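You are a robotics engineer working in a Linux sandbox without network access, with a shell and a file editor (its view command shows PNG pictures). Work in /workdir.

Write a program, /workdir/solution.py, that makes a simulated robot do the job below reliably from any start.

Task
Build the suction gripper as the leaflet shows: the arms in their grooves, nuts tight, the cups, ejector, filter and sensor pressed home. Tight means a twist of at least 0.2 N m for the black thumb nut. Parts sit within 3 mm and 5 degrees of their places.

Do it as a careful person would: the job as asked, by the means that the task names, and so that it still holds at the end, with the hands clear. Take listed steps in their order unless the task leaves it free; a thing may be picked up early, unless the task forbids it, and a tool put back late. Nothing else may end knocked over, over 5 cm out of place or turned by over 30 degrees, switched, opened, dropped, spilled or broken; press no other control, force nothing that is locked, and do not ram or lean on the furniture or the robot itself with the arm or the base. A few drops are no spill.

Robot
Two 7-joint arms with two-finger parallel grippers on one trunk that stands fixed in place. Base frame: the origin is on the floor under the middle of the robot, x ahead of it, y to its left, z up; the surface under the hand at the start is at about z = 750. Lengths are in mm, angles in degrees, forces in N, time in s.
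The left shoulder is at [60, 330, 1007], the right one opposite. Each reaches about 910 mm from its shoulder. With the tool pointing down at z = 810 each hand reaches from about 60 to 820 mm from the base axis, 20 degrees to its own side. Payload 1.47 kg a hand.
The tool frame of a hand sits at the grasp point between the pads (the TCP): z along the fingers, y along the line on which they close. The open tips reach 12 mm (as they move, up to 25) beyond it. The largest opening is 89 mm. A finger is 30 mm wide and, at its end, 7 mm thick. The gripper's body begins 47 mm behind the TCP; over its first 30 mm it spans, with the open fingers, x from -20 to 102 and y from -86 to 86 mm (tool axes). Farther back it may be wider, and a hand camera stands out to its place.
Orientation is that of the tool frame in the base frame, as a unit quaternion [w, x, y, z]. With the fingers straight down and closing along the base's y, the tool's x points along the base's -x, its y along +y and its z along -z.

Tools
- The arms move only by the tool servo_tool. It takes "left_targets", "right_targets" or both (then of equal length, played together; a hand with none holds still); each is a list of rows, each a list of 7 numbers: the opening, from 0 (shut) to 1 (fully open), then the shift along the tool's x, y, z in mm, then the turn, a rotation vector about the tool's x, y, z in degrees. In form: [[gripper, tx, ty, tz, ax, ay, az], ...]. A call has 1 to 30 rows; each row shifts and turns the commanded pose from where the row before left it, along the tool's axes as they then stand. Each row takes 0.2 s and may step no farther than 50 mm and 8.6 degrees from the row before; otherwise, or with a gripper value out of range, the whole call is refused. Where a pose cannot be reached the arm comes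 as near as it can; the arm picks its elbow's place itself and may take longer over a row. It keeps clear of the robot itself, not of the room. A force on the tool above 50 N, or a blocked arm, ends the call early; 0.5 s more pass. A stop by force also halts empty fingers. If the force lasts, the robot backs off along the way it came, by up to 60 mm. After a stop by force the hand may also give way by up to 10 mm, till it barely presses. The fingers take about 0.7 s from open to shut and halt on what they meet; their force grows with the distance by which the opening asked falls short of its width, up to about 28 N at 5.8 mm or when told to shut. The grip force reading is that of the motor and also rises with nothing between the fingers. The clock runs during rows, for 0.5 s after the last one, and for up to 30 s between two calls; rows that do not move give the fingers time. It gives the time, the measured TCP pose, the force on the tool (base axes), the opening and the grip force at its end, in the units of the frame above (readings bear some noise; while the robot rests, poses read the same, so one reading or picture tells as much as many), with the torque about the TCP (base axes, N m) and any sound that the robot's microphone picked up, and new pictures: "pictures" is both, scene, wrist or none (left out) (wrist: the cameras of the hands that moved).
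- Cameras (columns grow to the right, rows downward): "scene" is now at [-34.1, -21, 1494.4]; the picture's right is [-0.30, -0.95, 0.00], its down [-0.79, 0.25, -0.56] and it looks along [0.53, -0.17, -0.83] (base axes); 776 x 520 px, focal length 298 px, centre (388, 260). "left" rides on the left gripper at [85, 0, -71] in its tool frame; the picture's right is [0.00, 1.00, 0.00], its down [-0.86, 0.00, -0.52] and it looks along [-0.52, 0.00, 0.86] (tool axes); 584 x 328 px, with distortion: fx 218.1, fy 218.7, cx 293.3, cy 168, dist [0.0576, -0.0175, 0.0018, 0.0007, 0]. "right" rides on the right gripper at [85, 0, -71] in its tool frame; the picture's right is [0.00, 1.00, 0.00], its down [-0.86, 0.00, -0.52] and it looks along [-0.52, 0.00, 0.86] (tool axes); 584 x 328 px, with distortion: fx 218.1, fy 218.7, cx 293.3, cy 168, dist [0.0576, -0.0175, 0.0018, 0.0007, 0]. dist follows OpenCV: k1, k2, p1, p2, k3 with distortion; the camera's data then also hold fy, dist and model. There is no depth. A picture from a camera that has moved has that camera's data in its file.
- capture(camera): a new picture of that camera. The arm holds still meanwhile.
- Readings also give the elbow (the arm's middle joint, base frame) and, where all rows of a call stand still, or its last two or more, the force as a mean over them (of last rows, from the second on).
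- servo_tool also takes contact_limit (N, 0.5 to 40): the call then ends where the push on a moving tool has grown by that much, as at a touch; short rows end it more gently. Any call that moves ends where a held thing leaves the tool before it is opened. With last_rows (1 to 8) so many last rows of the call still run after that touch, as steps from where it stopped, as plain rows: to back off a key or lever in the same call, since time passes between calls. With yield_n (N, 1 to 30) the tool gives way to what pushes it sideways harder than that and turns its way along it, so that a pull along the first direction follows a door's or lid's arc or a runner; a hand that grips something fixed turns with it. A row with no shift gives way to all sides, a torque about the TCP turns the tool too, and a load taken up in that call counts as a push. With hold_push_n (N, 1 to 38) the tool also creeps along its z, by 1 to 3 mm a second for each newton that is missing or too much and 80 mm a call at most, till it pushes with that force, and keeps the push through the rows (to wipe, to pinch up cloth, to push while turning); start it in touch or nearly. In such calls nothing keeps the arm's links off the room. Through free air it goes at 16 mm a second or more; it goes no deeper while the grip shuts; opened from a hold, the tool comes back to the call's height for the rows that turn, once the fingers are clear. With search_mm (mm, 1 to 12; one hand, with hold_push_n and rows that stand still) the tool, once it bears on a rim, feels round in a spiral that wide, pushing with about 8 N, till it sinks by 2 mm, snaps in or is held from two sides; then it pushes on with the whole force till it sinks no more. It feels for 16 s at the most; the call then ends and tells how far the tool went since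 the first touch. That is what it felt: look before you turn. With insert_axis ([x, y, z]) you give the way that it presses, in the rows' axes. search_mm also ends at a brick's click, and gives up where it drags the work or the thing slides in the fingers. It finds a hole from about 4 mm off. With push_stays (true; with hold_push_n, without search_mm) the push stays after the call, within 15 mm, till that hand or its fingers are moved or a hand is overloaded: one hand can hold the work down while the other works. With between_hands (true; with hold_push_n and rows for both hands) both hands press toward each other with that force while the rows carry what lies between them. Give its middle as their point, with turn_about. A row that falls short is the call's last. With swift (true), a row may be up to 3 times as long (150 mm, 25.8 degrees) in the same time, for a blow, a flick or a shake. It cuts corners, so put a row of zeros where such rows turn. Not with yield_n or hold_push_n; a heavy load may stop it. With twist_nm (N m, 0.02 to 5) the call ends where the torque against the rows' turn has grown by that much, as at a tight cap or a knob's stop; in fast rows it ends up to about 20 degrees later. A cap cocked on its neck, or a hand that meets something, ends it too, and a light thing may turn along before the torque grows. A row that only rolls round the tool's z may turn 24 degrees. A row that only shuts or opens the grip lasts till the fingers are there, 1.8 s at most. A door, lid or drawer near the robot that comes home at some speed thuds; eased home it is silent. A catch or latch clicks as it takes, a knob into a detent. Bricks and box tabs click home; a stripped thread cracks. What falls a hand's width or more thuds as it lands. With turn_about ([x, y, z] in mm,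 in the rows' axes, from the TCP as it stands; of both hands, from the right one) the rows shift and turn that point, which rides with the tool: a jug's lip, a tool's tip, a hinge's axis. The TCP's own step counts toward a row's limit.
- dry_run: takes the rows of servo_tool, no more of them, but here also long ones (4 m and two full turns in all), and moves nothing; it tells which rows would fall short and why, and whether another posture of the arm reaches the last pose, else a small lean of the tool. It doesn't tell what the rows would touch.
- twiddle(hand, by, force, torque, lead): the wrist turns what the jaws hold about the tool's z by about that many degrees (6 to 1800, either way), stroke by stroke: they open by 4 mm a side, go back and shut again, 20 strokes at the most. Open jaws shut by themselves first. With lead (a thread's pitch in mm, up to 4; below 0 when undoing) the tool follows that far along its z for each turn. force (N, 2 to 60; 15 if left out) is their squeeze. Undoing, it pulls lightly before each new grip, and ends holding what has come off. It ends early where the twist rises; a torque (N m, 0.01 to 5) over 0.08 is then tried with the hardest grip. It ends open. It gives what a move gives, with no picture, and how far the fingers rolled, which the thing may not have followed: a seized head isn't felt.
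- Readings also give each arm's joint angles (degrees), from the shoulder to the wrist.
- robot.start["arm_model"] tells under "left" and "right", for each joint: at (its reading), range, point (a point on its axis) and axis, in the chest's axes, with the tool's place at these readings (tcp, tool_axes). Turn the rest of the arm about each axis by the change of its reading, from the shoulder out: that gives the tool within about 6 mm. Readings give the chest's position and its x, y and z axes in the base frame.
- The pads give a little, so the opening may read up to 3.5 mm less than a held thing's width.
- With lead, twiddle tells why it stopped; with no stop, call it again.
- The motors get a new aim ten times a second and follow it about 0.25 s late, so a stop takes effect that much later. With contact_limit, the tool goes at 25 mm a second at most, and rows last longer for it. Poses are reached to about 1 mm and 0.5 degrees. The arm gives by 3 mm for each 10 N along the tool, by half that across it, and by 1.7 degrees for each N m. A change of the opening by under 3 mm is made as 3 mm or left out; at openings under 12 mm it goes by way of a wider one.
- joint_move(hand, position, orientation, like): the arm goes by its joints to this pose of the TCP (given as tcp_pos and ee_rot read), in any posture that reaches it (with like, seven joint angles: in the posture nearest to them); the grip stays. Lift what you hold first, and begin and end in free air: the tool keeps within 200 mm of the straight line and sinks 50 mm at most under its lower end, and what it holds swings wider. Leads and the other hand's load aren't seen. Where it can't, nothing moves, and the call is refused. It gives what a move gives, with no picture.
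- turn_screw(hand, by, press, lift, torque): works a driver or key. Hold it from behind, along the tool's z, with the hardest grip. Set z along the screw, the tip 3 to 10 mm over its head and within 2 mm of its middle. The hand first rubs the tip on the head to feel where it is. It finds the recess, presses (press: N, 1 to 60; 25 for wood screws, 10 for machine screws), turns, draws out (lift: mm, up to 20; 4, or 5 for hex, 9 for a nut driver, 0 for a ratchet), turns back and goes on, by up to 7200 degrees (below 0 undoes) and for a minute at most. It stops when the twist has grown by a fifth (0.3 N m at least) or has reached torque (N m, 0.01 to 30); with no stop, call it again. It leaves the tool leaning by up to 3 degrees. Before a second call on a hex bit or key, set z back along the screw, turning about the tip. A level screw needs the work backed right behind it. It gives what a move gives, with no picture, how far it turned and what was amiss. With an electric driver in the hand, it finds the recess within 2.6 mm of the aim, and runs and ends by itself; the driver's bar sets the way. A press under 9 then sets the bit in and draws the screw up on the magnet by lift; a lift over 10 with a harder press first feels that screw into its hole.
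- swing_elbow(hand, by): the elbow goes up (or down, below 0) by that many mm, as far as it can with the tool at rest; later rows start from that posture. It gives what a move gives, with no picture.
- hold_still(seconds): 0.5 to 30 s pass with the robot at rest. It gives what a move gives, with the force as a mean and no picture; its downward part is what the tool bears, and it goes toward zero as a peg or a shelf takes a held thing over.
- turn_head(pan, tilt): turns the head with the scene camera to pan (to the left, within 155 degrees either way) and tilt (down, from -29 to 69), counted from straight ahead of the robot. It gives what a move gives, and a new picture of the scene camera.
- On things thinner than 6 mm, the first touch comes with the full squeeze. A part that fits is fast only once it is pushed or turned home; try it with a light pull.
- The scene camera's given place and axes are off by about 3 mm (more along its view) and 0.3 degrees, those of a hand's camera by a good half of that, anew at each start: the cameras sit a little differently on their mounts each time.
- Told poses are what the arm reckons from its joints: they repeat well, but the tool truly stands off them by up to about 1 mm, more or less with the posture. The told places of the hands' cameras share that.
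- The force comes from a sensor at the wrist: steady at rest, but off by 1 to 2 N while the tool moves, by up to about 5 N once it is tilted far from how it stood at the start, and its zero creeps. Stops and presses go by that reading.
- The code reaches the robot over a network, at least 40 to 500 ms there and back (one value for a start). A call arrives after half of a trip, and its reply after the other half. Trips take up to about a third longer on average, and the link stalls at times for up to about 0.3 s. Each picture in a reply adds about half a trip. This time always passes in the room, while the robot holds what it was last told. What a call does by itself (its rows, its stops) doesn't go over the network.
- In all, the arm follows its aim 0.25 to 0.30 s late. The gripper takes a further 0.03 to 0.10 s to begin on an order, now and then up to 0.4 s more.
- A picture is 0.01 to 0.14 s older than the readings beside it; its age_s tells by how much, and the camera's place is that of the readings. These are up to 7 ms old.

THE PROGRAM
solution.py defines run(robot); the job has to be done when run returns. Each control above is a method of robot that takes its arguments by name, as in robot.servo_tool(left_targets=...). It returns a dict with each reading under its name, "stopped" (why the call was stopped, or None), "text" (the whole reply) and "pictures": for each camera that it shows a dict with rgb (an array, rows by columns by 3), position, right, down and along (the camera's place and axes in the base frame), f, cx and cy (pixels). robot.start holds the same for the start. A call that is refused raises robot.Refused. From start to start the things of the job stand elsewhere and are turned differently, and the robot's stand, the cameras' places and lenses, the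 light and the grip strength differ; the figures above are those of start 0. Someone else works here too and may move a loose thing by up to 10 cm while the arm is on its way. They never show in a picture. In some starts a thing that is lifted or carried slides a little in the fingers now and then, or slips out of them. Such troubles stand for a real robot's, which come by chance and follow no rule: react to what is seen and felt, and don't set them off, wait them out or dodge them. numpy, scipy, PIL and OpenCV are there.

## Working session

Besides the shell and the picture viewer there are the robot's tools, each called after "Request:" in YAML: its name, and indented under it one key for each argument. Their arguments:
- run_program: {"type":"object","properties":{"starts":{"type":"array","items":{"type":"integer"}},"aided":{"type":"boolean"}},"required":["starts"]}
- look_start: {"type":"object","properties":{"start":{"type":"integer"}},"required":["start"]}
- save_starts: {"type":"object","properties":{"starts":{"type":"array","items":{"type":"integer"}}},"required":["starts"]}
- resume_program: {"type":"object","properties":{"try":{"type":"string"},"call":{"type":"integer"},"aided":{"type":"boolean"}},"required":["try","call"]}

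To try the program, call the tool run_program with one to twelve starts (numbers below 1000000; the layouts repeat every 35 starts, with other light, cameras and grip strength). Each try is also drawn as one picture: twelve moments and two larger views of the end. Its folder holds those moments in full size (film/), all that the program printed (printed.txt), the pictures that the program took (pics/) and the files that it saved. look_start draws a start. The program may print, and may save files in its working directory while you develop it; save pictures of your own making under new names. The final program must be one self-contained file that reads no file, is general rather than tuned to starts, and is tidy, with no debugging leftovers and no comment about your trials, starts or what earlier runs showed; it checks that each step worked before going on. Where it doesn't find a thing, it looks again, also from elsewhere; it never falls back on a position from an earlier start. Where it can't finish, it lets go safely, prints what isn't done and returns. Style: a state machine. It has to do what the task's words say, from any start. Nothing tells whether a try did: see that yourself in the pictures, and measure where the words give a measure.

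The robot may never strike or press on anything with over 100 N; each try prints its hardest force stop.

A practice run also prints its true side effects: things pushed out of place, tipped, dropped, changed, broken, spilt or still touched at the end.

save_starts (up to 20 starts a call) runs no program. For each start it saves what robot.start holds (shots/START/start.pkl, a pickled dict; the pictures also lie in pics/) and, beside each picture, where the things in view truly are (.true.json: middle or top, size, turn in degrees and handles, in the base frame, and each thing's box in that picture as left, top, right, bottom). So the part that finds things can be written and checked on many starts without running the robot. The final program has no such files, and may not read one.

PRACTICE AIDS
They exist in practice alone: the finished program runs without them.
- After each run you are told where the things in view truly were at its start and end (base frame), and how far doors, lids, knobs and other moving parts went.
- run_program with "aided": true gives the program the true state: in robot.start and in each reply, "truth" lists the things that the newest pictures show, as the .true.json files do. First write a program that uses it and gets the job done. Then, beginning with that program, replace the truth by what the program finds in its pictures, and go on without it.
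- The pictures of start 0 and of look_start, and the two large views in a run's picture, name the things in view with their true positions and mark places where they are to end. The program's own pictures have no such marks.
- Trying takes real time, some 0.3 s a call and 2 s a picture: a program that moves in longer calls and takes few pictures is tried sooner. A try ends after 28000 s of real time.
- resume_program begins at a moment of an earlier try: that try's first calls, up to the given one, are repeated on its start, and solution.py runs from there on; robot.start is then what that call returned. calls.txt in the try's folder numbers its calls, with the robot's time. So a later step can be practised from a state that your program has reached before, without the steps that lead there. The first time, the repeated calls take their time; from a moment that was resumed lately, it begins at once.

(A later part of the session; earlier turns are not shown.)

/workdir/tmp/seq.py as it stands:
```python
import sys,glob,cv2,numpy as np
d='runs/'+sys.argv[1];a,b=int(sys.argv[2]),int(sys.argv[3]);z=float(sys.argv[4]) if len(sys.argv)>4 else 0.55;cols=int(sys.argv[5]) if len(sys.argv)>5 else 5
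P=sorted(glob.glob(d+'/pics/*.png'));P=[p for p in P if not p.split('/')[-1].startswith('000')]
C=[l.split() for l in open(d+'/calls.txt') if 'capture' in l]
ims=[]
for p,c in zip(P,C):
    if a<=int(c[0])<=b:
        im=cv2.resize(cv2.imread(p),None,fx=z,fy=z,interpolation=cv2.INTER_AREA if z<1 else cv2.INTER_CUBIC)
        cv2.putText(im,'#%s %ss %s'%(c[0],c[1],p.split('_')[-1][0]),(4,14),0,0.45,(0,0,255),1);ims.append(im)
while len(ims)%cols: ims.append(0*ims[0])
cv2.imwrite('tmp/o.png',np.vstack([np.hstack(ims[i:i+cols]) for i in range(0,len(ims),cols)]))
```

Request:
run_program:
  starts: [1036,1015,1018,1019,1020,1024,1026,1029,1030,1031,1033,1038]

```text
start 1036: the program ran to its end; ended at 1749 s after 789 calls; force stops 0; side effects: none; picture: runs/023_start1036/film.png
truly, at the start (base frame, mm): long silver arm middle [616.0, 279.0, 784.0], turned 76.0 degrees; short black arm middle [655.0, 188.0, 788.0], turned -90.0 degrees; long silver arm middle [723.0, 119.0, 787.0], turned 104.0 degrees; black thumb nut middle [487.0, 109.0, 767.0], turned -112.0 degrees; blue bellows cup middle [795.0, -173.0, 766.0], turned 119.0 degrees; blue bellows cup middle [655.0, -270.0, 774.0], turned -90.0 degrees; black thumb nut middle [489.0, -58.0, 767.0], turned 26.0 degrees; orange flat cup middle [786.0, -312.0, 762.0], turned -114.0 degrees; orange flat cup middle [577.0, -367.0, 770.0], turned 21.0 degrees; black thumb nut middle [429.0, 69.0, 759.0], turned 75.0 degrees; blue bellows cup middle [827.0, -372.0, 766.0], turned -125.0 degrees; blue bellows cup middle [755.0, -462.0, 766.0], turned -65.0 degrees; red ejector middle [587.0, -242.0, 767.0], turned -26.0 degrees; white filter middle [454.0, -186.0, 768.0], turned -107.0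 degrees; green vacuum sensor middle [463.0, -116.0, 770.0], turned 145.0 degrees; gripper body middle [640.0, -70.0, 805.0], turned -90.0 degrees
truly, at the end (base frame, mm): long silver arm middle [639.0, 42.0, 847.0], turned 91.0 degrees; short black arm middle [640.0, -70.0, 847.0], turned -90.0 degrees; long silver arm middle [640.0, -182.0, 847.0], turned 90.0 degrees; black thumb nut middle [639.0, 42.0, 848.0], turned -146.0 degrees; blue bellows cup middle [561.0, 41.0, 877.0], turned -136.0 degrees; blue bellows cup middle [717.0, 43.0, 877.0], turned -91.0 degrees; black thumb nut middle [640.0, -70.0, 848.0], turned 3.0 degrees; orange flat cup middle [690.0, -70.0, 874.0], turned -40.0 degrees; orange flat cup middle [590.0, -71.0, 874.0], turned 28.0 degrees; black thumb nut middle [640.0, -182.0, 848.0], turned 55.0 degrees; blue bellows cup middle [718.0, -181.0, 877.0], turned -95.0 degrees; blue bellows cup middle [562.0, -182.0, 877.0], turned -64.0 degrees; red ejector middle [666.0, -14.0, 849.0], turned -173.0 degrees; white filter middle [614.0, -14.0, 848.0], turned 143.0 degrees; green vacuum sensor middle [640.0, -126.0, 843.0], turned 126.0 degrees; white antistatic t-shirt middle [598.0, -571.0, 793.0], its own corners (two of the hem, then the upper outer ends) [[473.0, -577.0, 759.0], [618.0, -554.0, 752.0], [501.0, -676.0, 753.0], [516.0, -508.0, 751.0]], the middle of its top edge [725.0, -599.0, 763.0], 13% lying open
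The left arm is in place.
the long arm did not go in.
The right arm is in place.
The middle arm is in place.
The left nut is in place.
The right nut is in place.
the thumb nut is not in the fingers.
The middle nut is in place.
The far cup of the left arm is in place.
The near cup of the left arm is in place.
The far cup of the right arm is in place.
The near cup of the right arm is in place.
The far cup of the middle arm is in place.
The near cup of the middle arm is in place.
The ejector is in place.
The filter is in place.
The sensor is in place.
The gripper is built.

start 1015: the program ran to its end; ended at 1548 s after 677 calls; force stops 0; side effects: none; picture: runs/023_start1015/film.png
truly, at the start (base frame, mm): long silver arm middle [655.0, 150.0, 788.0], turned -90.0 degrees; short black arm middle [766.0, 86.0, 780.0], turned 106.0 degrees; long silver arm middle [707.0, -22.0, 768.0], turned 93.0 degrees; black thumb nut middle [298.0, 57.0, 759.0], turned 112.0 degrees; blue bellows cup middle [742.0, -78.0, 774.0], turned -160.0 degrees; blue bellows cup middle [752.0, -263.0, 774.0], turned 45.0 degrees; black thumb nut middle [480.0, 168.0, 767.0], turned -130.0 degrees; orange flat cup middle [572.0, -503.0, 770.0], turned -60.0 degrees; orange flat cup middle [655.0, -432.0, 770.0], turned -90.0 degrees; black thumb nut middle [432.0, -156.0, 759.0], turned -110.0 degrees; blue bellows cup middle [654.0, -508.0, 774.0], turned -69.0 degrees; blue bellows cup middle [790.0, -476.0, 766.0], turned -146.0 degrees; red ejector middle [589.0, -384.0, 767.0], turned -77.0 degrees; white filter middle [479.0, -318.0, 769.0], turned 124.0 degrees; green vacuum sensor middle [508.0, -411.0, 770.0], turned 55.0 degrees; gripper body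 middle [640.0, -170.0, 805.0], turned -90.0 degrees
truly, at the end (base frame, mm): long silver arm middle [639.0, -282.0, 847.0], turned -91.0 degrees; short black arm middle [639.0, -170.0, 847.0], turned 90.0 degrees; long silver arm middle [640.0, -58.0, 847.0], turned 90.0 degrees; black thumb nut middle [639.0, -282.0, 848.0], turned 73.0 degrees; blue bellows cup middle [562.0, -58.0, 877.0], turned -36.0 degrees; blue bellows cup middle [718.0, -58.0, 877.0], turned -176.0 degrees; black thumb nut middle [640.0, -58.0, 848.0], turned -151.0 degrees; orange flat cup middle [589.0, -170.0, 873.0], turned -58.0 degrees; orange flat cup middle [689.0, -171.0, 873.0], turned -89.0 degrees; black thumb nut middle [640.0, -170.0, 848.0], turned -146.0 degrees; blue bellows cup middle [561.0, -281.0, 877.0], turned -67.0 degrees; blue bellows cup middle [717.0, -283.0, 877.0], turned -138.0 degrees; red ejector middle [666.0, -114.0, 849.0], turned 178.0 degrees; white filter middle [614.0, -114.0, 848.0], turned 147.0 degrees; green vacuum sensor middle [640.0, -226.0, 843.0], turned -110.0 degrees; white antistatic t-shirt middle [598.0, -671.0, 793.0], its own corners (two of the hem, then the upper outer ends) [[473.0, -677.0, 759.0], [618.0, -654.0, 752.0], [501.0, -776.0, 753.0], [516.0, -608.0, 751.0]], the middle of its top edge [725.0, -699.0, 763.0], 13% lying open
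The left arm is in place.
The right arm is in place.
The middle arm is in place.
The left nut is in place.
The right nut is in place.
The middle nut is in place.
The far cup of the left arm is in place.
The near cup of the left arm is in place.
The far cup of the right arm is in place.
The near cup of the right arm is in place.
The far cup of the middle arm is in place.
The near cup of the middle arm is in place.
The ejector is in place.
The filter is in place.
The sensor is in place.
The gripper is built.

start 1018: the program ran to its end; ended at 1477 s after 680 calls; force stops 0; side effects: none; picture: runs/023_start1018/film.png
truly, at the start (base frame, mm): long silver arm middle [655.0, 300.0, 788.0], turned -90.0 degrees; short black arm middle [561.0, 260.0, 785.0], turned -97.0 degrees; long silver arm middle [563.0, 191.0, 786.0], turned -107.0 degrees; black thumb nut middle [432.0, 100.0, 759.0], turned -10.0 degrees; blue bellows cup middle [750.0, 79.0, 774.0], turned -112.0 degrees; blue bellows cup middle [763.0, -239.0, 774.0], turned -119.0 degrees; black thumb nut middle [364.0, 1.0, 759.0], turned -138.0 degrees; orange flat cup middle [774.0, -407.0, 762.0], turned 93.0 degrees; orange flat cup middle [739.0, -341.0, 770.0], turned 129.0 degrees; black thumb nut middle [353.0, 102.0, 759.0], turned -76.0 degrees; blue bellows cup middle [661.0, -383.0, 774.0], turned 144.0 degrees; blue bellows cup middle [605.0, -312.0, 774.0], turned 162.0 degrees; red ejector middle [543.0, -32.0, 767.0], turned 139.0 degrees; white filter middle [431.0, -71.0, 761.0], turned 69.0 degrees; green vacuum sensor middle [511.0, -74.0, 770.0], turned -6.0 degrees; gripper body middle [640.0, -20.0, 805.0], turned -90.0 degrees
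truly, at the end (base frame, mm): long silver arm middle [639.0, 92.0, 847.0], turned -90.0 degrees; short black arm middle [640.0, -20.0, 847.0], turned -90.0 degrees; long silver arm middle [639.0, -132.0, 847.0], turned -90.0 degrees; black thumb nut middle [640.0, -132.0, 848.0], turned -47.0 degrees; blue bellows cup middle [561.0, 92.0, 877.0], turned -129.0 degrees; blue bellows cup middle [717.0, 92.0, 877.0], turned -114.0 degrees; black thumb nut middle [640.0, -20.0, 848.0], turned -162.0 degrees; orange flat cup middle [590.0, -20.0, 873.0], turned 125.0 degrees; orange flat cup middle [690.0, -20.0, 873.0], turned 134.0 degrees; black thumb nut middle [639.0, 92.0, 848.0], turned -101.0 degrees; blue bellows cup middle [561.0, -132.0, 877.0], turned 141.0 degrees; blue bellows cup middle [717.0, -132.0, 877.0], turned 168.0 degrees; red ejector middle [666.0, 36.0, 849.0], turned -14.0 degrees; white filter middle [614.0, 36.0, 848.0], turned 130.0 degrees; green vacuum sensor middle [640.0, -76.0, 843.0], turned -68.0 degrees; white antistatic t-shirt middle [598.0, -521.0, 793.0], its own corners (two of the hem, then the upper outer ends) [[473.0, -527.0, 759.0], [618.0, -504.0, 752.0], [501.0, -626.0, 753.0], [516.0, -458.0, 751.0]], the middle of its top edge [725.0, -549.0, 763.0], 13% lying open
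The left arm is in place.
The right arm is in place.
The middle arm is in place.
The left nut is in place.
The right nut is in place.
The middle nut is in place.
The far cup of the left arm is in place.
The near cup of the left arm is in place.
The far cup of the right arm is in place.
The near cup of the right arm is in place.
The far cup of the middle arm is in place.
the orange cup is not in the fingers.
The near cup of the middle arm is in place.
The ejector is in place.
The filter is in place.
The sensor is in place.
The gripper is built.

start 1019: the program ran to its end; ended at 1237 s after 473 calls; force stops 0; side effects: none; picture: runs/023_start1019/film.png
truly, at the start (base frame, mm): long silver arm middle [655.0, 200.0, 788.0], turned -90.0 degrees; short black arm middle [642.0, 151.0, 788.0], turned -78.0 degrees; long silver arm middle [547.0, 57.0, 783.0], turned -106.0 degrees; black thumb nut middle [458.0, 209.0, 767.0], turned -15.0 degrees; blue bellows cup middle [750.0, -77.0, 774.0], turned 100.0 degrees; blue bellows cup middle [797.0, -299.0, 766.0], turned 174.0 degrees; black thumb nut middle [432.0, -9.0, 759.0], turned 23.0 degrees; orange flat cup middle [644.0, -502.0, 762.0], turned -1.0 degrees; orange flat cup middle [658.0, -425.0, 770.0], turned -145.0 degrees; black thumb nut middle [520.0, -51.0, 767.0], turned -139.0 degrees; blue bellows cup middle [790.0, -500.0, 766.0], turned -61.0 degrees; blue bellows cup middle [584.0, -367.0, 774.0], turned 158.0 degrees; red ejector middle [607.0, -288.0, 767.0], turned 55.0 degrees; white filter middle [498.0, -97.0, 769.0], turned 163.0 degrees; green vacuum sensor middle [528.0, -245.0, 770.0], turned 59.0 degrees; white antistatic t-shirt middle [598.0, -621.0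, 793.0], its own corners (two of the hem, then the upper outer ends) [[473.0, -627.0, 759.0], [618.0, -604.0, 752.0], [501.0, -726.0, 753.0], [516.0, -558.0, 751.0]], the middle of its top edge [725.0, -649.0, 763.0], 13% lying open
truly, at the end (base frame, mm): long silver arm middle [640.0, -8.0, 847.0], turned -90.0 degrees; short black arm middle [642.0, 151.0, 788.0], turned -78.0 degrees; long silver arm middle [636.0, -37.0, 816.0], turned 84.0 degrees; black thumb nut middle [458.0, 209.0, 767.0], turned -15.0 degrees; blue bellows cup middle [400.0, -300.0, 766.0], turned -154.0 degrees; blue bellows cup middle [797.0, -299.0, 766.0], turned 174.0 degrees; black thumb nut middle [432.0, -9.0, 759.0], turned 23.0 degrees; orange flat cup middle [644.0, -502.0, 762.0], turned -1.0 degrees; orange flat cup middle [658.0, -425.0, 770.0], turned -145.0 degrees; black thumb nut middle [520.0, -51.0, 767.0], turned -139.0 degrees; blue bellows cup middle [790.0, -500.0, 766.0], turned -61.0 degrees; blue bellows cup middle [584.0, -367.0, 774.0], turned 158.0 degrees; red ejector middle [607.0, -288.0, 767.0], turned 55.0 degrees; white filter middle [498.0, -97.0, 769.0], turned 163.0 degrees; green vacuum sensor middle [528.0, -245.0, 770.0], turned 59.0 degrees; white antistatic t-shirt middle [598.0, -621.0, 793.0], its own corners (two of the hem, then the upper outer ends) [[473.0, -627.0, 759.0], [618.0, -604.0, 752.0], [501.0, -726.0, 753.0], [516.0, -558.0, 751.0]], the middle of its top edge [725.0, -649.0, 763.0], 13% lying open
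the fingers met something 12 mm short of the blue cup.
The blue cup is not where it was.
the left arm was stopped on its way: stopped (left hand): the held thing left the tool; the commanded pose is now the measured one.
the long arm did not go in.
the left arm was stopped on its way: stopped (left hand): the held thing left the tool; the commanded pose is now the measured one.
The long arm is not where it was.
The left arm is in place.
There is no way to take the long arm where it lies.
the long arm is not in the fingers.
There is no way to take the long arm where it lies.
the long arm is not in the fingers.
There is no way to take the long arm where it lies.
There is no way to take the long arm where it lies.
the long arm is not in the fingers.
There is no way to take the long arm where it lies.
the long arm is not in the fingers.
There is no way to take the long arm where it lies.
The long arm is not where it was.
There is no way to take the long arm where it lies.
Not done: right arm, middle arm, left nut, right nut, middle nut, far cup of the left arm, near cup of the left arm, far cup of the right arm, near cup of the right arm, far cup of the middle arm, near cup of the middle arm, ejector, filter, sensor.

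start 1020: the program ran to its end; ended at 1574 s after 676 calls; force stops 0; side effects: none; picture: runs/023_start1020/film.png
truly, at the start (base frame, mm): long silver arm middle [642.0, 274.0, 787.0], turned -101.0 degrees; short black arm middle [655.0, 188.0, 788.0], turned -90.0 degrees; long silver arm middle [655.0, 126.0, 788.0], turned -90.0 degrees; black thumb nut middle [462.0, 1.0, 767.0], turned -86.0 degrees; blue bellows cup middle [538.0, -135.0, 774.0], turned -22.0 degrees; blue bellows cup middle [753.0, 18.0, 774.0], turned -159.0 degrees; black thumb nut middle [429.0, 96.0, 759.0], turned -87.0 degrees; orange flat cup middle [569.0, -330.0, 770.0], turned 13.0 degrees; orange flat cup middle [654.0, -349.0, 770.0], turned 145.0 degrees; black thumb nut middle [517.0, 261.0, 767.0], turned -152.0 degrees; blue bellows cup middle [750.0, -430.0, 774.0], turned 59.0 degrees; blue bellows cup middle [823.0, -357.0, 766.0], turned -49.0 degrees; red ejector middle [536.0, 43.0, 767.0], turned 75.0 degrees; white filter middle [485.0, -61.0, 769.0], turned 52.0 degrees; green vacuum sensor middle [486.0, -248.0, 770.0], turned 146.0 degrees; gripper body middle [640.0, -70.0, 805.0], turned -90.0 degrees
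truly, at the end (base frame, mm): long silver arm middle [641.0, 42.0, 847.0], turned -90.0 degrees; short black arm middle [639.0, -70.0, 847.0], turned -90.0 degrees; long silver arm middle [639.0, -182.0, 847.0], turned -90.0 degrees; black thumb nut middle [640.0, -70.0, 848.0], turned -111.0 degrees; blue bellows cup middle [719.0, 42.0, 877.0], turned -19.0 degrees; blue bellows cup middle [563.0, 42.0, 877.0], turned -155.0 degrees; black thumb nut middle [640.0, -182.0, 848.0], turned -115.0 degrees; orange flat cup middle [689.0, -70.0, 874.0], turned -65.0 degrees; orange flat cup middle [589.0, -70.0, 874.0], turned 145.0 degrees; black thumb nut middle [640.0, 42.0, 848.0], turned -176.0 degrees; blue bellows cup middle [561.0, -182.0, 877.0], turned 53.0 degrees; blue bellows cup middle [717.0, -182.0, 877.0], turned -34.0 degrees; red ejector middle [666.0, -14.0, 849.0], turned -158.0 degrees; white filter middle [614.0, -14.0, 848.0], turned 128.0 degrees; green vacuum sensor middle [640.0, -126.0, 843.0], turned -113.0 degrees; white antistatic t-shirt middle [598.0, -571.0, 793.0], its own corners (two of the hem, then the upper outer ends) [[473.0, -577.0, 759.0], [618.0, -554.0, 752.0], [501.0, -676.0, 753.0], [516.0, -508.0, 751.0]], the middle of its top edge [725.0, -599.0, 763.0], 13% lying open
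The left arm is in place.
The right arm is in place.
The middle arm is in place.
The left nut is in place.
The right nut is in place.
The middle nut is in place.
The far cup of the left arm is in place.
The near cup of the left arm is in place.
The far cup of the right arm is in place.
The near cup of the right arm is in place.
The far cup of the middle arm is in place.
The near cup of the middle arm is in place.
The ejector is in place.
The filter is in place.
The sensor is in place.
The gripper is built.

start 1024: the program ran to its end; ended at 1665 s after 760 calls; force stops 0; side effects: none; picture: runs/023_start1024/film.png
truly, at the start (base frame, mm): long silver arm middle [625.0, 156.0, 788.0], turned 118.0 degrees; short black arm middle [651.0, 263.0, 772.0], turned 90.0 degrees; long silver arm middle [751.0, 72.0, 780.0], turned 1.0 degrees; black thumb nut middle [484.0, 25.0, 767.0], turned 148.0 degrees; blue bellows cup middle [542.0, -252.0, 774.0], turned 75.0 degrees; blue bellows cup middle [756.0, -67.0, 774.0], turned -123.0 degrees; black thumb nut middle [503.0, 74.0, 767.0], turned 165.0 degrees; orange flat cup middle [569.0, -385.0, 770.0], turned 49.0 degrees; orange flat cup middle [575.0, -467.0, 770.0], turned 44.0 degrees; black thumb nut middle [478.0, -184.0, 767.0], turned 38.0 degrees; blue bellows cup middle [661.0, -399.0, 774.0], turned -168.0 degrees; blue bellows cup middle [641.0, -480.0, 774.0], turned -156.0 degrees; red ejector middle [805.0, -107.0, 759.0], turned -104.0 degrees; white filter middle [495.0, -509.0, 761.0], turned -84.0 degrees; green vacuum sensor middle [429.0, -454.0, 767.0], turned -173.0 degrees; gripper body middle [640.0, -120.0, 805.0], turned -90.0 degrees
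truly, at the end (base frame, mm): long silver arm middle [640.0, -8.0, 847.0], turned 90.0 degrees; short black arm middle [640.0, -120.0, 847.0], turned 90.0 degrees; long silver arm middle [640.0, -232.0, 847.0], turned 90.0 degrees; black thumb nut middle [640.0, -232.0, 848.0], turned 117.0 degrees; blue bellows cup middle [718.0, -7.0, 877.0], turned 97.0 degrees; blue bellows cup middle [562.0, -9.0, 877.0], turned -5.0 degrees; black thumb nut middle [640.0, -8.0, 848.0], turned 143.0 degrees; orange flat cup middle [690.0, -120.0, 874.0], turned 35.0 degrees; orange flat cup middle [590.0, -120.0, 874.0], turned 44.0 degrees; black thumb nut middle [640.0, -120.0, 848.0], turned 1.0 degrees; blue bellows cup middle [718.0, -232.0, 877.0], turned -165.0 degrees; blue bellows cup middle [563.0, -232.0, 877.0], turned -141.0 degrees; red ejector middle [666.0, -64.0, 849.0], turned -173.0 degrees; white filter middle [614.0, -64.0, 848.0], turned 84.0 degrees; green vacuum sensor middle [640.0, -176.0, 843.0], turned 9.0 degrees; white antistatic t-shirt middle [598.0, -621.0, 793.0], its own corners (two of the hem, then the upper outer ends) [[473.0, -627.0, 759.0], [618.0, -604.0, 752.0], [501.0, -726.0, 753.0], [516.0, -558.0, 751.0]], the middle of its top edge [725.0, -649.0, 763.0], 13% lying open
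The left arm is in place.
The right arm is in place.
The middle arm is in place.
The left nut is in place.
The right nut is in place.
The middle nut is in place.
The far cup of the left arm is in place.
The near cup of the left arm is in place.
The far cup of the right arm is in place.
The blue cup is not where it was.
The near cup of the right arm is in place.
The far cup of the middle arm is in place.
The near cup of the middle arm is in place.
the right arm was stopped on its way: None.
the right arm was stopped on its way: None.
the right arm was stopped on its way: None.
the right arm was stopped on its way: None.
the right arm was stopped on its way: None.
The ejector is in place.
The filter is in place.
The sensor is in place.
The gripper is built.

start 1026: the program ran to its end; ended at 1589 s after 696 calls; force stops 0; side effects: none; picture: runs/023_start1026/film.png
truly, at the start (base frame, mm): long silver arm middle [635.0, 273.0, 773.0], turned -87.0 degrees; short black arm middle [620.0, 136.0, 788.0], turned -80.0 degrees; long silver arm middle [767.0, 3.0, 780.0], turned 11.0 degrees; black thumb nut middle [433.0, 32.0, 763.0], turned 5.0 degrees; blue bellows cup middle [781.0, -145.0, 766.0], turned -19.0 degrees; blue bellows cup middle [540.0, -208.0, 774.0], turned -63.0 degrees; black thumb nut middle [428.0, -148.0, 759.0], turned -140.0 degrees; orange flat cup middle [689.0, -377.0, 770.0], turned 21.0 degrees; orange flat cup middle [779.0, -465.0, 762.0], turned -138.0 degrees; black thumb nut middle [428.0, -60.0, 759.0], turned 96.0 degrees; blue bellows cup middle [605.0, -365.0, 774.0], turned -88.0 degrees; blue bellows cup middle [604.0, -463.0, 774.0], turned -5.0 degrees; red ejector middle [759.0, -220.0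, 767.0], turned -83.0 degrees; white filter middle [484.0, -417.0, 769.0], turned 47.0 degrees; green vacuum sensor middle [477.0, -344.0, 770.0], turned 38.0 degrees; gripper body middle [640.0, -120.0, 805.0], turned -90.0 degrees
truly, at the end (base frame, mm): long silver arm middle [639.0, -8.0, 847.0], turned -89.0 degrees; short black arm middle [639.0, -120.0, 847.0], turned -90.0 degrees; long silver arm middle [640.0, -232.0, 847.0], turned 90.0 degrees; black thumb nut middle [640.0, -8.0, 848.0], turned -115.0 degrees; blue bellows cup middle [717.0, -7.0, 877.0], turned -14.0 degrees; blue bellows cup middle [562.0, -9.0, 877.0], turned -60.0 degrees; black thumb nut middle [640.0, -120.0, 848.0], turned -156.0 degrees; orange flat cup middle [689.0, -120.0, 874.0], turned 24.0 degrees; orange flat cup middle [589.0, -120.0, 873.0], turned -131.0 degrees; black thumb nut middle [640.0, -232.0, 848.0], turned 69.0 degrees; blue bellows cup middle [718.0, -231.0, 877.0], turned -92.0 degrees; blue bellows cup middle [562.0, -232.0, 877.0], turned 4.0 degrees; red ejector middle [666.0, -64.0, 849.0], turned -121.0 degrees; white filter middle [614.0, -64.0, 848.0], turned 148.0 degrees; green vacuum sensor middle [640.0, -176.0, 843.0], turned -66.0 degrees; white antistatic t-shirt middle [598.0, -621.0, 793.0], its own corners (two of the hem, then the upper outer ends) [[473.0, -627.0, 759.0], [618.0, -604.0, 752.0], [501.0, -726.0, 753.0], [516.0, -558.0, 751.0]], the middle of its top edge [725.0, -649.0, 763.0], 13% lying open
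The left arm is in place.
the left hand was held back.
The right arm is in place.
The middle arm is in place.
The left nut is in place.
The right nut is in place.
The middle nut is in place.
The far cup of the left arm is in place.
The near cup of the left arm is in place.
The far cup of the right arm is in place.
The near cup of the right arm is in place.
The far cup of the middle arm is in place.
The near cup of the middle arm is in place.
The ejector is in place.
The filter is in place.
The sensor is in place.
The gripper is built.

start 1029: the program ran to its end; ended at 1629 s after 651 calls; force stops 0; side effects: none; picture: runs/023_start1029/film.png
truly, at the start (base frame, mm): long silver arm middle [724.0, 229.0, 780.0], turned 69.0 degrees; short black arm middle [635.0, 147.0, 788.0], turned 95.0 degrees; long silver arm middle [730.0, 83.0, 780.0], turned -1.0 degrees; black thumb nut middle [499.0, -23.0, 767.0], turned -143.0 degrees; blue bellows cup middle [794.0, -330.0, 766.0], turned 45.0 degrees; blue bellows cup middle [589.0, -312.0, 774.0], turned -178.0 degrees; black thumb nut middle [434.0, 19.0, 763.0], turned 10.0 degrees; orange flat cup middle [614.0, -388.0, 770.0], turned -126.0 degrees; orange flat cup middle [766.0, -506.0, 762.0], turned 87.0 degrees; black thumb nut middle [517.0, -151.0, 767.0], turned -146.0 degrees; blue bellows cup middle [720.0, -444.0, 774.0], turned -90.0 degrees; blue bellows cup middle [581.0, -457.0, 774.0], turned -46.0 degrees; red ejector middle [736.0, -329.0, 767.0], turned 139.0 degrees; white filter middle [361.0, -416.0, 761.0], turned 34.0 degrees; green vacuum sensor middle [511.0, -433.0, 770.0], turned -75.0 degrees; gripper body middle [640.0, -120.0, 805.0], turned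 -90.0 degrees
truly, at the end (base frame, mm): long silver arm middle [640.0, -232.0, 847.0], turned 90.0 degrees; short black arm middle [640.0, -120.0, 847.0], turned 90.0 degrees; long silver arm middle [639.0, -8.0, 847.0], turned 91.0 degrees; black thumb nut middle [640.0, -232.0, 848.0], turned -162.0 degrees; blue bellows cup middle [561.0, -9.0, 877.0], turned 51.0 degrees; blue bellows cup middle [717.0, -8.0, 877.0], turned -180.0 degrees; black thumb nut middle [640.0, -8.0, 848.0], turned -112.0 degrees; orange flat cup middle [690.0, -120.0, 874.0], turned -125.0 degrees; orange flat cup middle [590.0, -120.0, 874.0], turned 85.0 degrees; black thumb nut middle [640.0, -120.0, 848.0], turned -167.0 degrees; blue bellows cup middle [718.0, -232.0, 877.0], turned -88.0 degrees; blue bellows cup middle [562.0, -233.0, 877.0], turned -48.0 degrees; red ejector middle [666.0, -64.0, 849.0], turned -157.0 degrees; white filter middle [614.0, -64.0, 847.0], turned -126.0 degrees; green vacuum sensor middle [640.0, -176.0, 843.0], turned -116.0 degrees; white antistatic t-shirt middle [598.0, -621.0, 793.0], its own corners (two of the hem, then the upper outer ends) [[473.0, -627.0, 759.0], [618.0, -604.0, 752.0], [501.0, -726.0, 753.0], [516.0, -558.0, 751.0]], the middle of its top edge [725.0, -649.0, 763.0], 13% lying open
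The left arm is in place.
The right arm is in place.
The middle arm is in place.
The left nut is in place.
The right nut is in place.
The middle nut is in place.
The far cup of the left arm is in place.
The near cup of the left arm is in place.
The far cup of the right arm is in place.
The near cup of the right arm is in place.
The far cup of the middle arm is in place.
The near cup of the middle arm is in place.
The ejector is in place.
The filter is in place.
The sensor is in place.
The gripper is built.

start 1030: the program ran to its end; ended at 1630 s after 761 calls; force stops 0; side effects: none; picture: runs/023_start1030/film.png
truly, at the start (base frame, mm): long silver arm middle [626.0, 228.0, 785.0], turned -104.0 degrees; short black arm middle [672.0, 116.0, 787.0], turned -38.0 degrees; long silver arm middle [761.0, -32.0, 780.0], turned -177.0 degrees; black thumb nut middle [491.0, 103.0, 767.0], turned -123.0 degrees; blue bellows cup middle [741.0, -285.0, 774.0], turned 131.0 degrees; blue bellows cup middle [787.0, -182.0, 766.0], turned 145.0 degrees; black thumb nut middle [430.0, 97.0, 759.0], turned 3.0 degrees; orange flat cup middle [620.0, -363.0, 770.0], turned 64.0 degrees; orange flat cup middle [626.0, -479.0, 770.0], turned -14.0 degrees; black thumb nut middle [528.0, -22.0, 767.0], turned -147.0 degrees; blue bellows cup middle [680.0, -413.0, 774.0], turned -138.0 degrees; blue bellows cup middle [825.0, -430.0, 766.0], turned -35.0 degrees; red ejector middle [766.0, -334.0, 767.0], turned -142.0 degrees; white filter middle [386.0, -156.0, 761.0], turned -2.0 degrees; green vacuum sensor middle [529.0, -361.0, 770.0], turned -118.0 degrees; gripper body middle [640.0, -120.0, 805.0], turned -90.0 degrees
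truly, at the end (base frame, mm): long silver arm middle [639.0, -8.0, 847.0], turned -90.0 degrees; short black arm middle [640.0, -120.0, 847.0], turned -90.0 degrees; long silver arm middle [640.0, -232.0, 847.0], turned -90.0 degrees; black thumb nut middle [640.0, -8.0, 848.0], turned -150.0 degrees; blue bellows cup middle [717.0, -8.0, 877.0], turned 132.0 degrees; blue bellows cup middle [561.0, -8.0, 877.0], turned -87.0 degrees; black thumb nut middle [640.0, -232.0, 848.0], turned -24.0 degrees; orange flat cup middle [690.0, -120.0, 873.0], turned 59.0 degrees; orange flat cup middle [590.0, -120.0, 874.0], turned -14.0 degrees; black thumb nut middle [640.0, -120.0, 848.0], turned 172.0 degrees; blue bellows cup middle [718.0, -232.0, 877.0], turned -140.0 degrees; blue bellows cup middle [562.0, -232.0, 877.0], turned -149.0 degrees; red ejector middle [666.0, -64.0, 849.0], turned 107.0 degrees; white filter middle [614.0, -64.0, 848.0], turned -171.0 degrees; green vacuum sensor middle [640.0, -176.0, 843.0], turned -62.0 degrees; white antistatic t-shirt middle [598.0, -621.0, 793.0], its own corners (two of the hem, then the upper outer ends) [[473.0, -627.0, 759.0], [618.0, -604.0, 752.0], [501.0, -726.0, 753.0], [516.0, -558.0, 751.0]], the middle of its top edge [725.0, -649.0, 763.0], 13% lying open
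The blue cup is not where it was.
The left arm is in place.
The right arm is in place.
The middle arm is in place.
The left nut is in place.
The right nut is in place.
The middle nut is in place.
The far cup of the left arm is in place.
The near cup of the left arm is in place.
The far cup of the right arm is in place.
The near cup of the right arm is in place.
The far cup of the middle arm is in place.
The near cup of the middle arm is in place.
The ejector is in place.
The filter is in place.
The sensor is in place.
The gripper is built.

start 1031: the program ran to its end; ended at 1568 s after 728 calls; force stops 0; side effects: none; picture: runs/023_start1031/film.png
truly, at the start (base frame, mm): long silver arm middle [655.0, 200.0, 788.0], turned -90.0 degrees; short black arm middle [655.0, 138.0, 788.0], turned -90.0 degrees; long silver arm middle [785.0, -31.0, 772.0], turned -1.0 degrees; black thumb nut middle [480.0, 208.0, 767.0], turned -131.0 degrees; blue bellows cup middle [637.0, -298.0, 774.0], turned -45.0 degrees; blue bellows cup middle [540.0, -13.0, 774.0], turned 23.0 degrees; black thumb nut middle [536.0, 152.0, 767.0], turned -60.0 degrees; orange flat cup middle [557.0, -408.0, 770.0], turned -100.0 degrees; orange flat cup middle [786.0, -404.0, 762.0], turned 154.0 degrees; black thumb nut middle [434.0, 64.0, 763.0], turned 95.0 degrees; blue bellows cup middle [682.0, -546.0, 766.0], turned 91.0 degrees; blue bellows cup middle [625.0, -481.0, 774.0], turned 34.0 degrees; red ejector middle [801.0, -316.0, 759.0], turned 104.0 degrees; white filter middle [342.0, -369.0, 761.0], turned -19.0 degrees; green vacuum sensor middle [411.0, -225.0, 762.0], turned 30.0 degrees; gripper body middle [640.0, -120.0, 805.0], turned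 -90.0 degrees
truly, at the end (base frame, mm): long silver arm middle [640.0, -8.0, 847.0], turned -90.0 degrees; short black arm middle [639.0, -120.0, 847.0], turned -90.0 degrees; long silver arm middle [639.0, -232.0, 847.0], turned -90.0 degrees; black thumb nut middle [640.0, -8.0, 848.0], turned -153.0 degrees; blue bellows cup middle [562.0, -8.0, 877.0], turned -45.0 degrees; blue bellows cup middle [718.0, -8.0, 877.0], turned 29.0 degrees; black thumb nut middle [640.0, -232.0, 848.0], turned -88.0 degrees; orange flat cup middle [589.0, -119.0, 873.0], turned -98.0 degrees; orange flat cup middle [689.0, -120.0, 873.0], turned 152.0 degrees; black thumb nut middle [640.0, -120.0, 848.0], turned 108.0 degrees; blue bellows cup middle [561.0, -232.0, 877.0], turned -17.0 degrees; blue bellows cup middle [717.0, -231.0, 877.0], turned 26.0 degrees; red ejector middle [666.0, -64.0, 849.0], turned -172.0 degrees; white filter middle [614.0, -64.0, 848.0], turned 6.0 degrees; green vacuum sensor middle [640.0, -176.0, 843.0], turned 28.0 degrees; white antistatic t-shirt middle [598.0, -621.0, 793.0], its own corners (two of the hem, then the upper outer ends) [[473.0, -627.0, 759.0], [618.0, -604.0, 752.0], [501.0, -726.0, 753.0], [516.0, -558.0, 751.0]], the middle of its top edge [725.0, -649.0, 763.0], 13% lying open
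The left arm is in place.
The right arm is in place.
The middle arm is in place.
The left nut is in place.
The right nut is in place.
The middle nut is in place.
The far cup of the left arm is in place.
The near cup of the left arm is in place.
The far cup of the right arm is in place.
The near cup of the right arm is in place.
The far cup of the middle arm is in place.
The near cup of the middle arm is in place.
The ejector is in place.
The filter is in place.
The sensor is in place.
The gripper is built.

start 1033: the program ran to its end; ended at 1637 s after 731 calls; force stops 0; side effects: none; picture: runs/023_start1033/film.png
truly, at the start (base frame, mm): long silver arm middle [653.0, 237.0, 784.0], turned -74.0 degrees; short black arm middle [749.0, 137.0, 783.0], turned 68.0 degrees; long silver arm middle [757.0, -69.0, 780.0], turned 176.0 degrees; black thumb nut middle [380.0, -170.0, 759.0], turned 60.0 degrees; blue bellows cup middle [546.0, -236.0, 774.0], turned 89.0 degrees; blue bellows cup middle [791.0, -193.0, 766.0], turned 7.0 degrees; black thumb nut middle [498.0, 198.0, 767.0], turned -86.0 degrees; orange flat cup middle [783.0, -511.0, 762.0], turned -76.0 degrees; orange flat cup middle [675.0, -405.0, 770.0], turned 178.0 degrees; black thumb nut middle [521.0, -112.0, 767.0], turned 157.0 degrees; blue bellows cup middle [762.0, -393.0, 774.0], turned 173.0 degrees; blue bellows cup middle [597.0, -469.0, 774.0], turned -59.0 degrees; red ejector middle [747.0, -267.0, 767.0], turned -122.0 degrees; white filter middle [321.0, -334.0, 761.0], turned 11.0 degrees; green vacuum sensor middle [501.0, -236.0, 770.0], turned -162.0 degrees; folded white t-shirt middle [627.0, 434.0, 779.0], turned -89.0 degrees
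truly, at the end (base frame, mm): long silver arm middle [641.0, -8.0, 847.0], turned -90.0 degrees; short black arm middle [641.0, -120.0, 847.0], turned 90.0 degrees; long silver arm middle [639.0, -232.0, 847.0], turned 90.0 degrees; black thumb nut middle [640.0, -120.0, 848.0], turned 109.0 degrees; blue bellows cup middle [719.0, -8.0, 877.0], turned 81.0 degrees; blue bellows cup middle [563.0, -7.0, 877.0], turned -97.0 degrees; black thumb nut middle [640.0, -8.0, 848.0], turned -118.0 degrees; orange flat cup middle [590.0, -120.0, 874.0], turned -75.0 degrees; orange flat cup middle [691.0, -120.0, 873.0], turned 176.0 degrees; black thumb nut middle [640.0, -232.0, 848.0], turned 146.0 degrees; blue bellows cup middle [717.0, -232.0, 877.0], turned 171.0 degrees; blue bellows cup middle [561.0, -232.0, 877.0], turned -62.0 degrees; red ejector middle [666.0, -64.0, 849.0], turned -172.0 degrees; white filter middle [614.0, -64.0, 848.0], turned 174.0 degrees; green vacuum sensor middle [640.0, -176.0, 843.0], turned -123.0 degrees; white antistatic t-shirt middle [598.0, -621.0, 793.0], its own corners (two of the hem, then the upper outer ends) [[473.0, -627.0, 759.0], [618.0, -604.0, 752.0], [501.0, -726.0, 753.0], [516.0, -558.0, 751.0]], the middle of its top edge [725.0, -649.0, 763.0], 13% lying open
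The left arm is in place.
The right arm is in place.
The middle arm is in place.
The left nut is in place.
The thumb nut is not where it was.
The right nut is in place.
the thumb nut did not go in.
the thumb nut did not go in.
The middle nut is in place.
The far cup of the left arm is in place.
The near cup of the left arm is in place.
The far cup of the right arm is in place.
The near cup of the right arm is in place.
The far cup of the middle arm is in place.
The near cup of the middle arm is in place.
The ejector is in place.
The filter is in place.
The sensor is in place.
The gripper is built.

start 1038: the program ran to its end; ended at 1773 s after 821 calls; force stops 0; side effects: none; picture: runs/023_start1038/film.png
truly, at the start (base frame, mm): long silver arm middle [639.0, 289.0, 780.0], turned -75.0 degrees; short black arm middle [652.0, 205.0, 786.0], turned 111.0 degrees; long silver arm middle [655.0, 126.0, 788.0], turned -90.0 degrees; black thumb nut middle [418.0, 65.0, 759.0], turned 110.0 degrees; blue bellows cup middle [594.0, -294.0, 774.0], turned -104.0 degrees; blue bellows cup middle [792.0, -116.0, 763.0], turned 86.0 degrees; black thumb nut middle [552.0, 179.0, 767.0], turned -163.0 degrees; orange flat cup middle [685.0, -325.0, 770.0], turned -32.0 degrees; orange flat cup middle [790.0, -347.0, 762.0], turned -159.0 degrees; black thumb nut middle [467.0, 172.0, 767.0], turned -105.0 degrees; blue bellows cup middle [826.0, -415.0, 766.0], turned -143.0 degrees; blue bellows cup middle [604.0, -374.0, 774.0], turned 128.0 degrees; red ejector middle [552.0, -33.0, 767.0], turned 120.0 degrees; white filter middle [470.0, -155.0, 769.0], turned 81.0 degrees; green vacuum sensor middle [425.0, -247.0, 762.0], turned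 -178.0 degrees; gripper body middle [640.0, -70.0, 805.0], turned -90.0 degrees
truly, at the end (base frame, mm): long silver arm middle [640.0, 42.0, 847.0], turned -90.0 degrees; short black arm middle [640.0, -70.0, 847.0], turned 90.0 degrees; long silver arm middle [640.0, -182.0, 847.0], turned -90.0 degrees; black thumb nut middle [640.0, -70.0, 848.0], turned 94.0 degrees; blue bellows cup middle [718.0, 42.0, 877.0], turned 128.0 degrees; blue bellows cup middle [562.0, 42.0, 877.0], turned 147.0 degrees; black thumb nut middle [640.0, 42.0, 848.0], turned 175.0 degrees; orange flat cup middle [690.0, -70.0, 874.0], turned -25.0 degrees; orange flat cup middle [590.0, -71.0, 873.0], turned -149.0 degrees; black thumb nut middle [640.0, -182.0, 848.0], turned -126.0 degrees; blue bellows cup middle [561.0, -182.0, 877.0], turned -90.0 degrees; blue bellows cup middle [718.0, -182.0, 877.0], turned 45.0 degrees; red ejector middle [666.0, -14.0, 849.0], turned 6.0 degrees; white filter middle [614.0, -14.0, 848.0], turned 91.0 degrees; green vacuum sensor middle [640.0, -126.0, 843.0], turned -111.0 degrees; white antistatic t-shirt middle [598.0, -571.0, 793.0], its own corners (two of the hem, then the upper outer ends) [[473.0, -577.0, 759.0], [618.0, -554.0, 752.0], [501.0, -676.0, 753.0], [516.0, -508.0, 751.0]], the middle of its top edge [725.0, -599.0, 763.0], 13% lying open
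The left arm is in place.
The right arm is in place.
The middle arm is in place.
The left nut is in place.
The right nut is in place.
The middle nut is in place.
the right hand was held back.
The far cup of the left arm is in place.
The near cup of the left arm is in place.
the right arm was stopped on its way: stopped (right hand): the held thing left the tool; the commanded pose is now the measured one.
The far cup of the right arm is in place.
The near cup of the right arm is in place.
The far cup of the middle arm is in place.
The near cup of the middle arm is in place.
The ejector is in place.
The filter is in place.
The sensor is in place.
The gripper is built.
```

```bash
cd /workdir; grep capture runs/023_start1019/calls.txt | awk '{printf "%s:%d ",$1,$2}'; echo; python tmp/seq.py 023_start1019 60 215 0.55 5 && echo ok
```

```text
3:10 5:12 8:16 10:19 12:21 15:27 17:33 19:36 21:39 23:42 26:76 32:91 36:97 38:101 41:108 48:121 52:128 61:146 68:159 78:177 81:185 85:193 87:197 91:218 98:231 102:238 109:250 116:265 119:269 121:271 123:273 129:290 137:307 140:315 143:322 145:325 146:341 148:343 150:347 152:353 154:357 156:359 158:361 162:368 164:371 166:373 168:376 170:378 173:400 175:411 182:424 184:429 192:445 197:456 200:463 202:467 204:474 208:489 215:502 218:507 220:509 222:511 228:524 231:528 233:531 235:537 237:540 239:544 241:547 245:554 247:557 249:561 251:566 253:593 255:598 258:603 261:607 263:609 266:615 268:617 270:620 272:624 274:626 277:651 287:673 289:677 291:695 293:697 295:702 297:705 299:709 303:717 305:723 307:726 309:730 311:732 313:765 315:768 317:772 319:776 321:778 325:786 327:793 329:797 331:800 334:826 345:849 347:852 349:875 351:880 353:883 355:886 357:888 360:895 362:897 364:900 366:903 368:906 370:934 372:939 374:944 376:948 378:951 381:959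 383:965 385:968 387:970 389:973 392:994 402:1014 404:1017 406:1038 408:1044 410:1047 412:1050 414:1053 417:1058 419:1061 421:1064 423:1068 426:1091 436:1112 438:1115 440:1137 442:1142 444:1145 446:1148 448:1150 452:1158 454:1164 456:1171 458:1175 460:1177 465:1205 469:1212 472:1216 
ok
```

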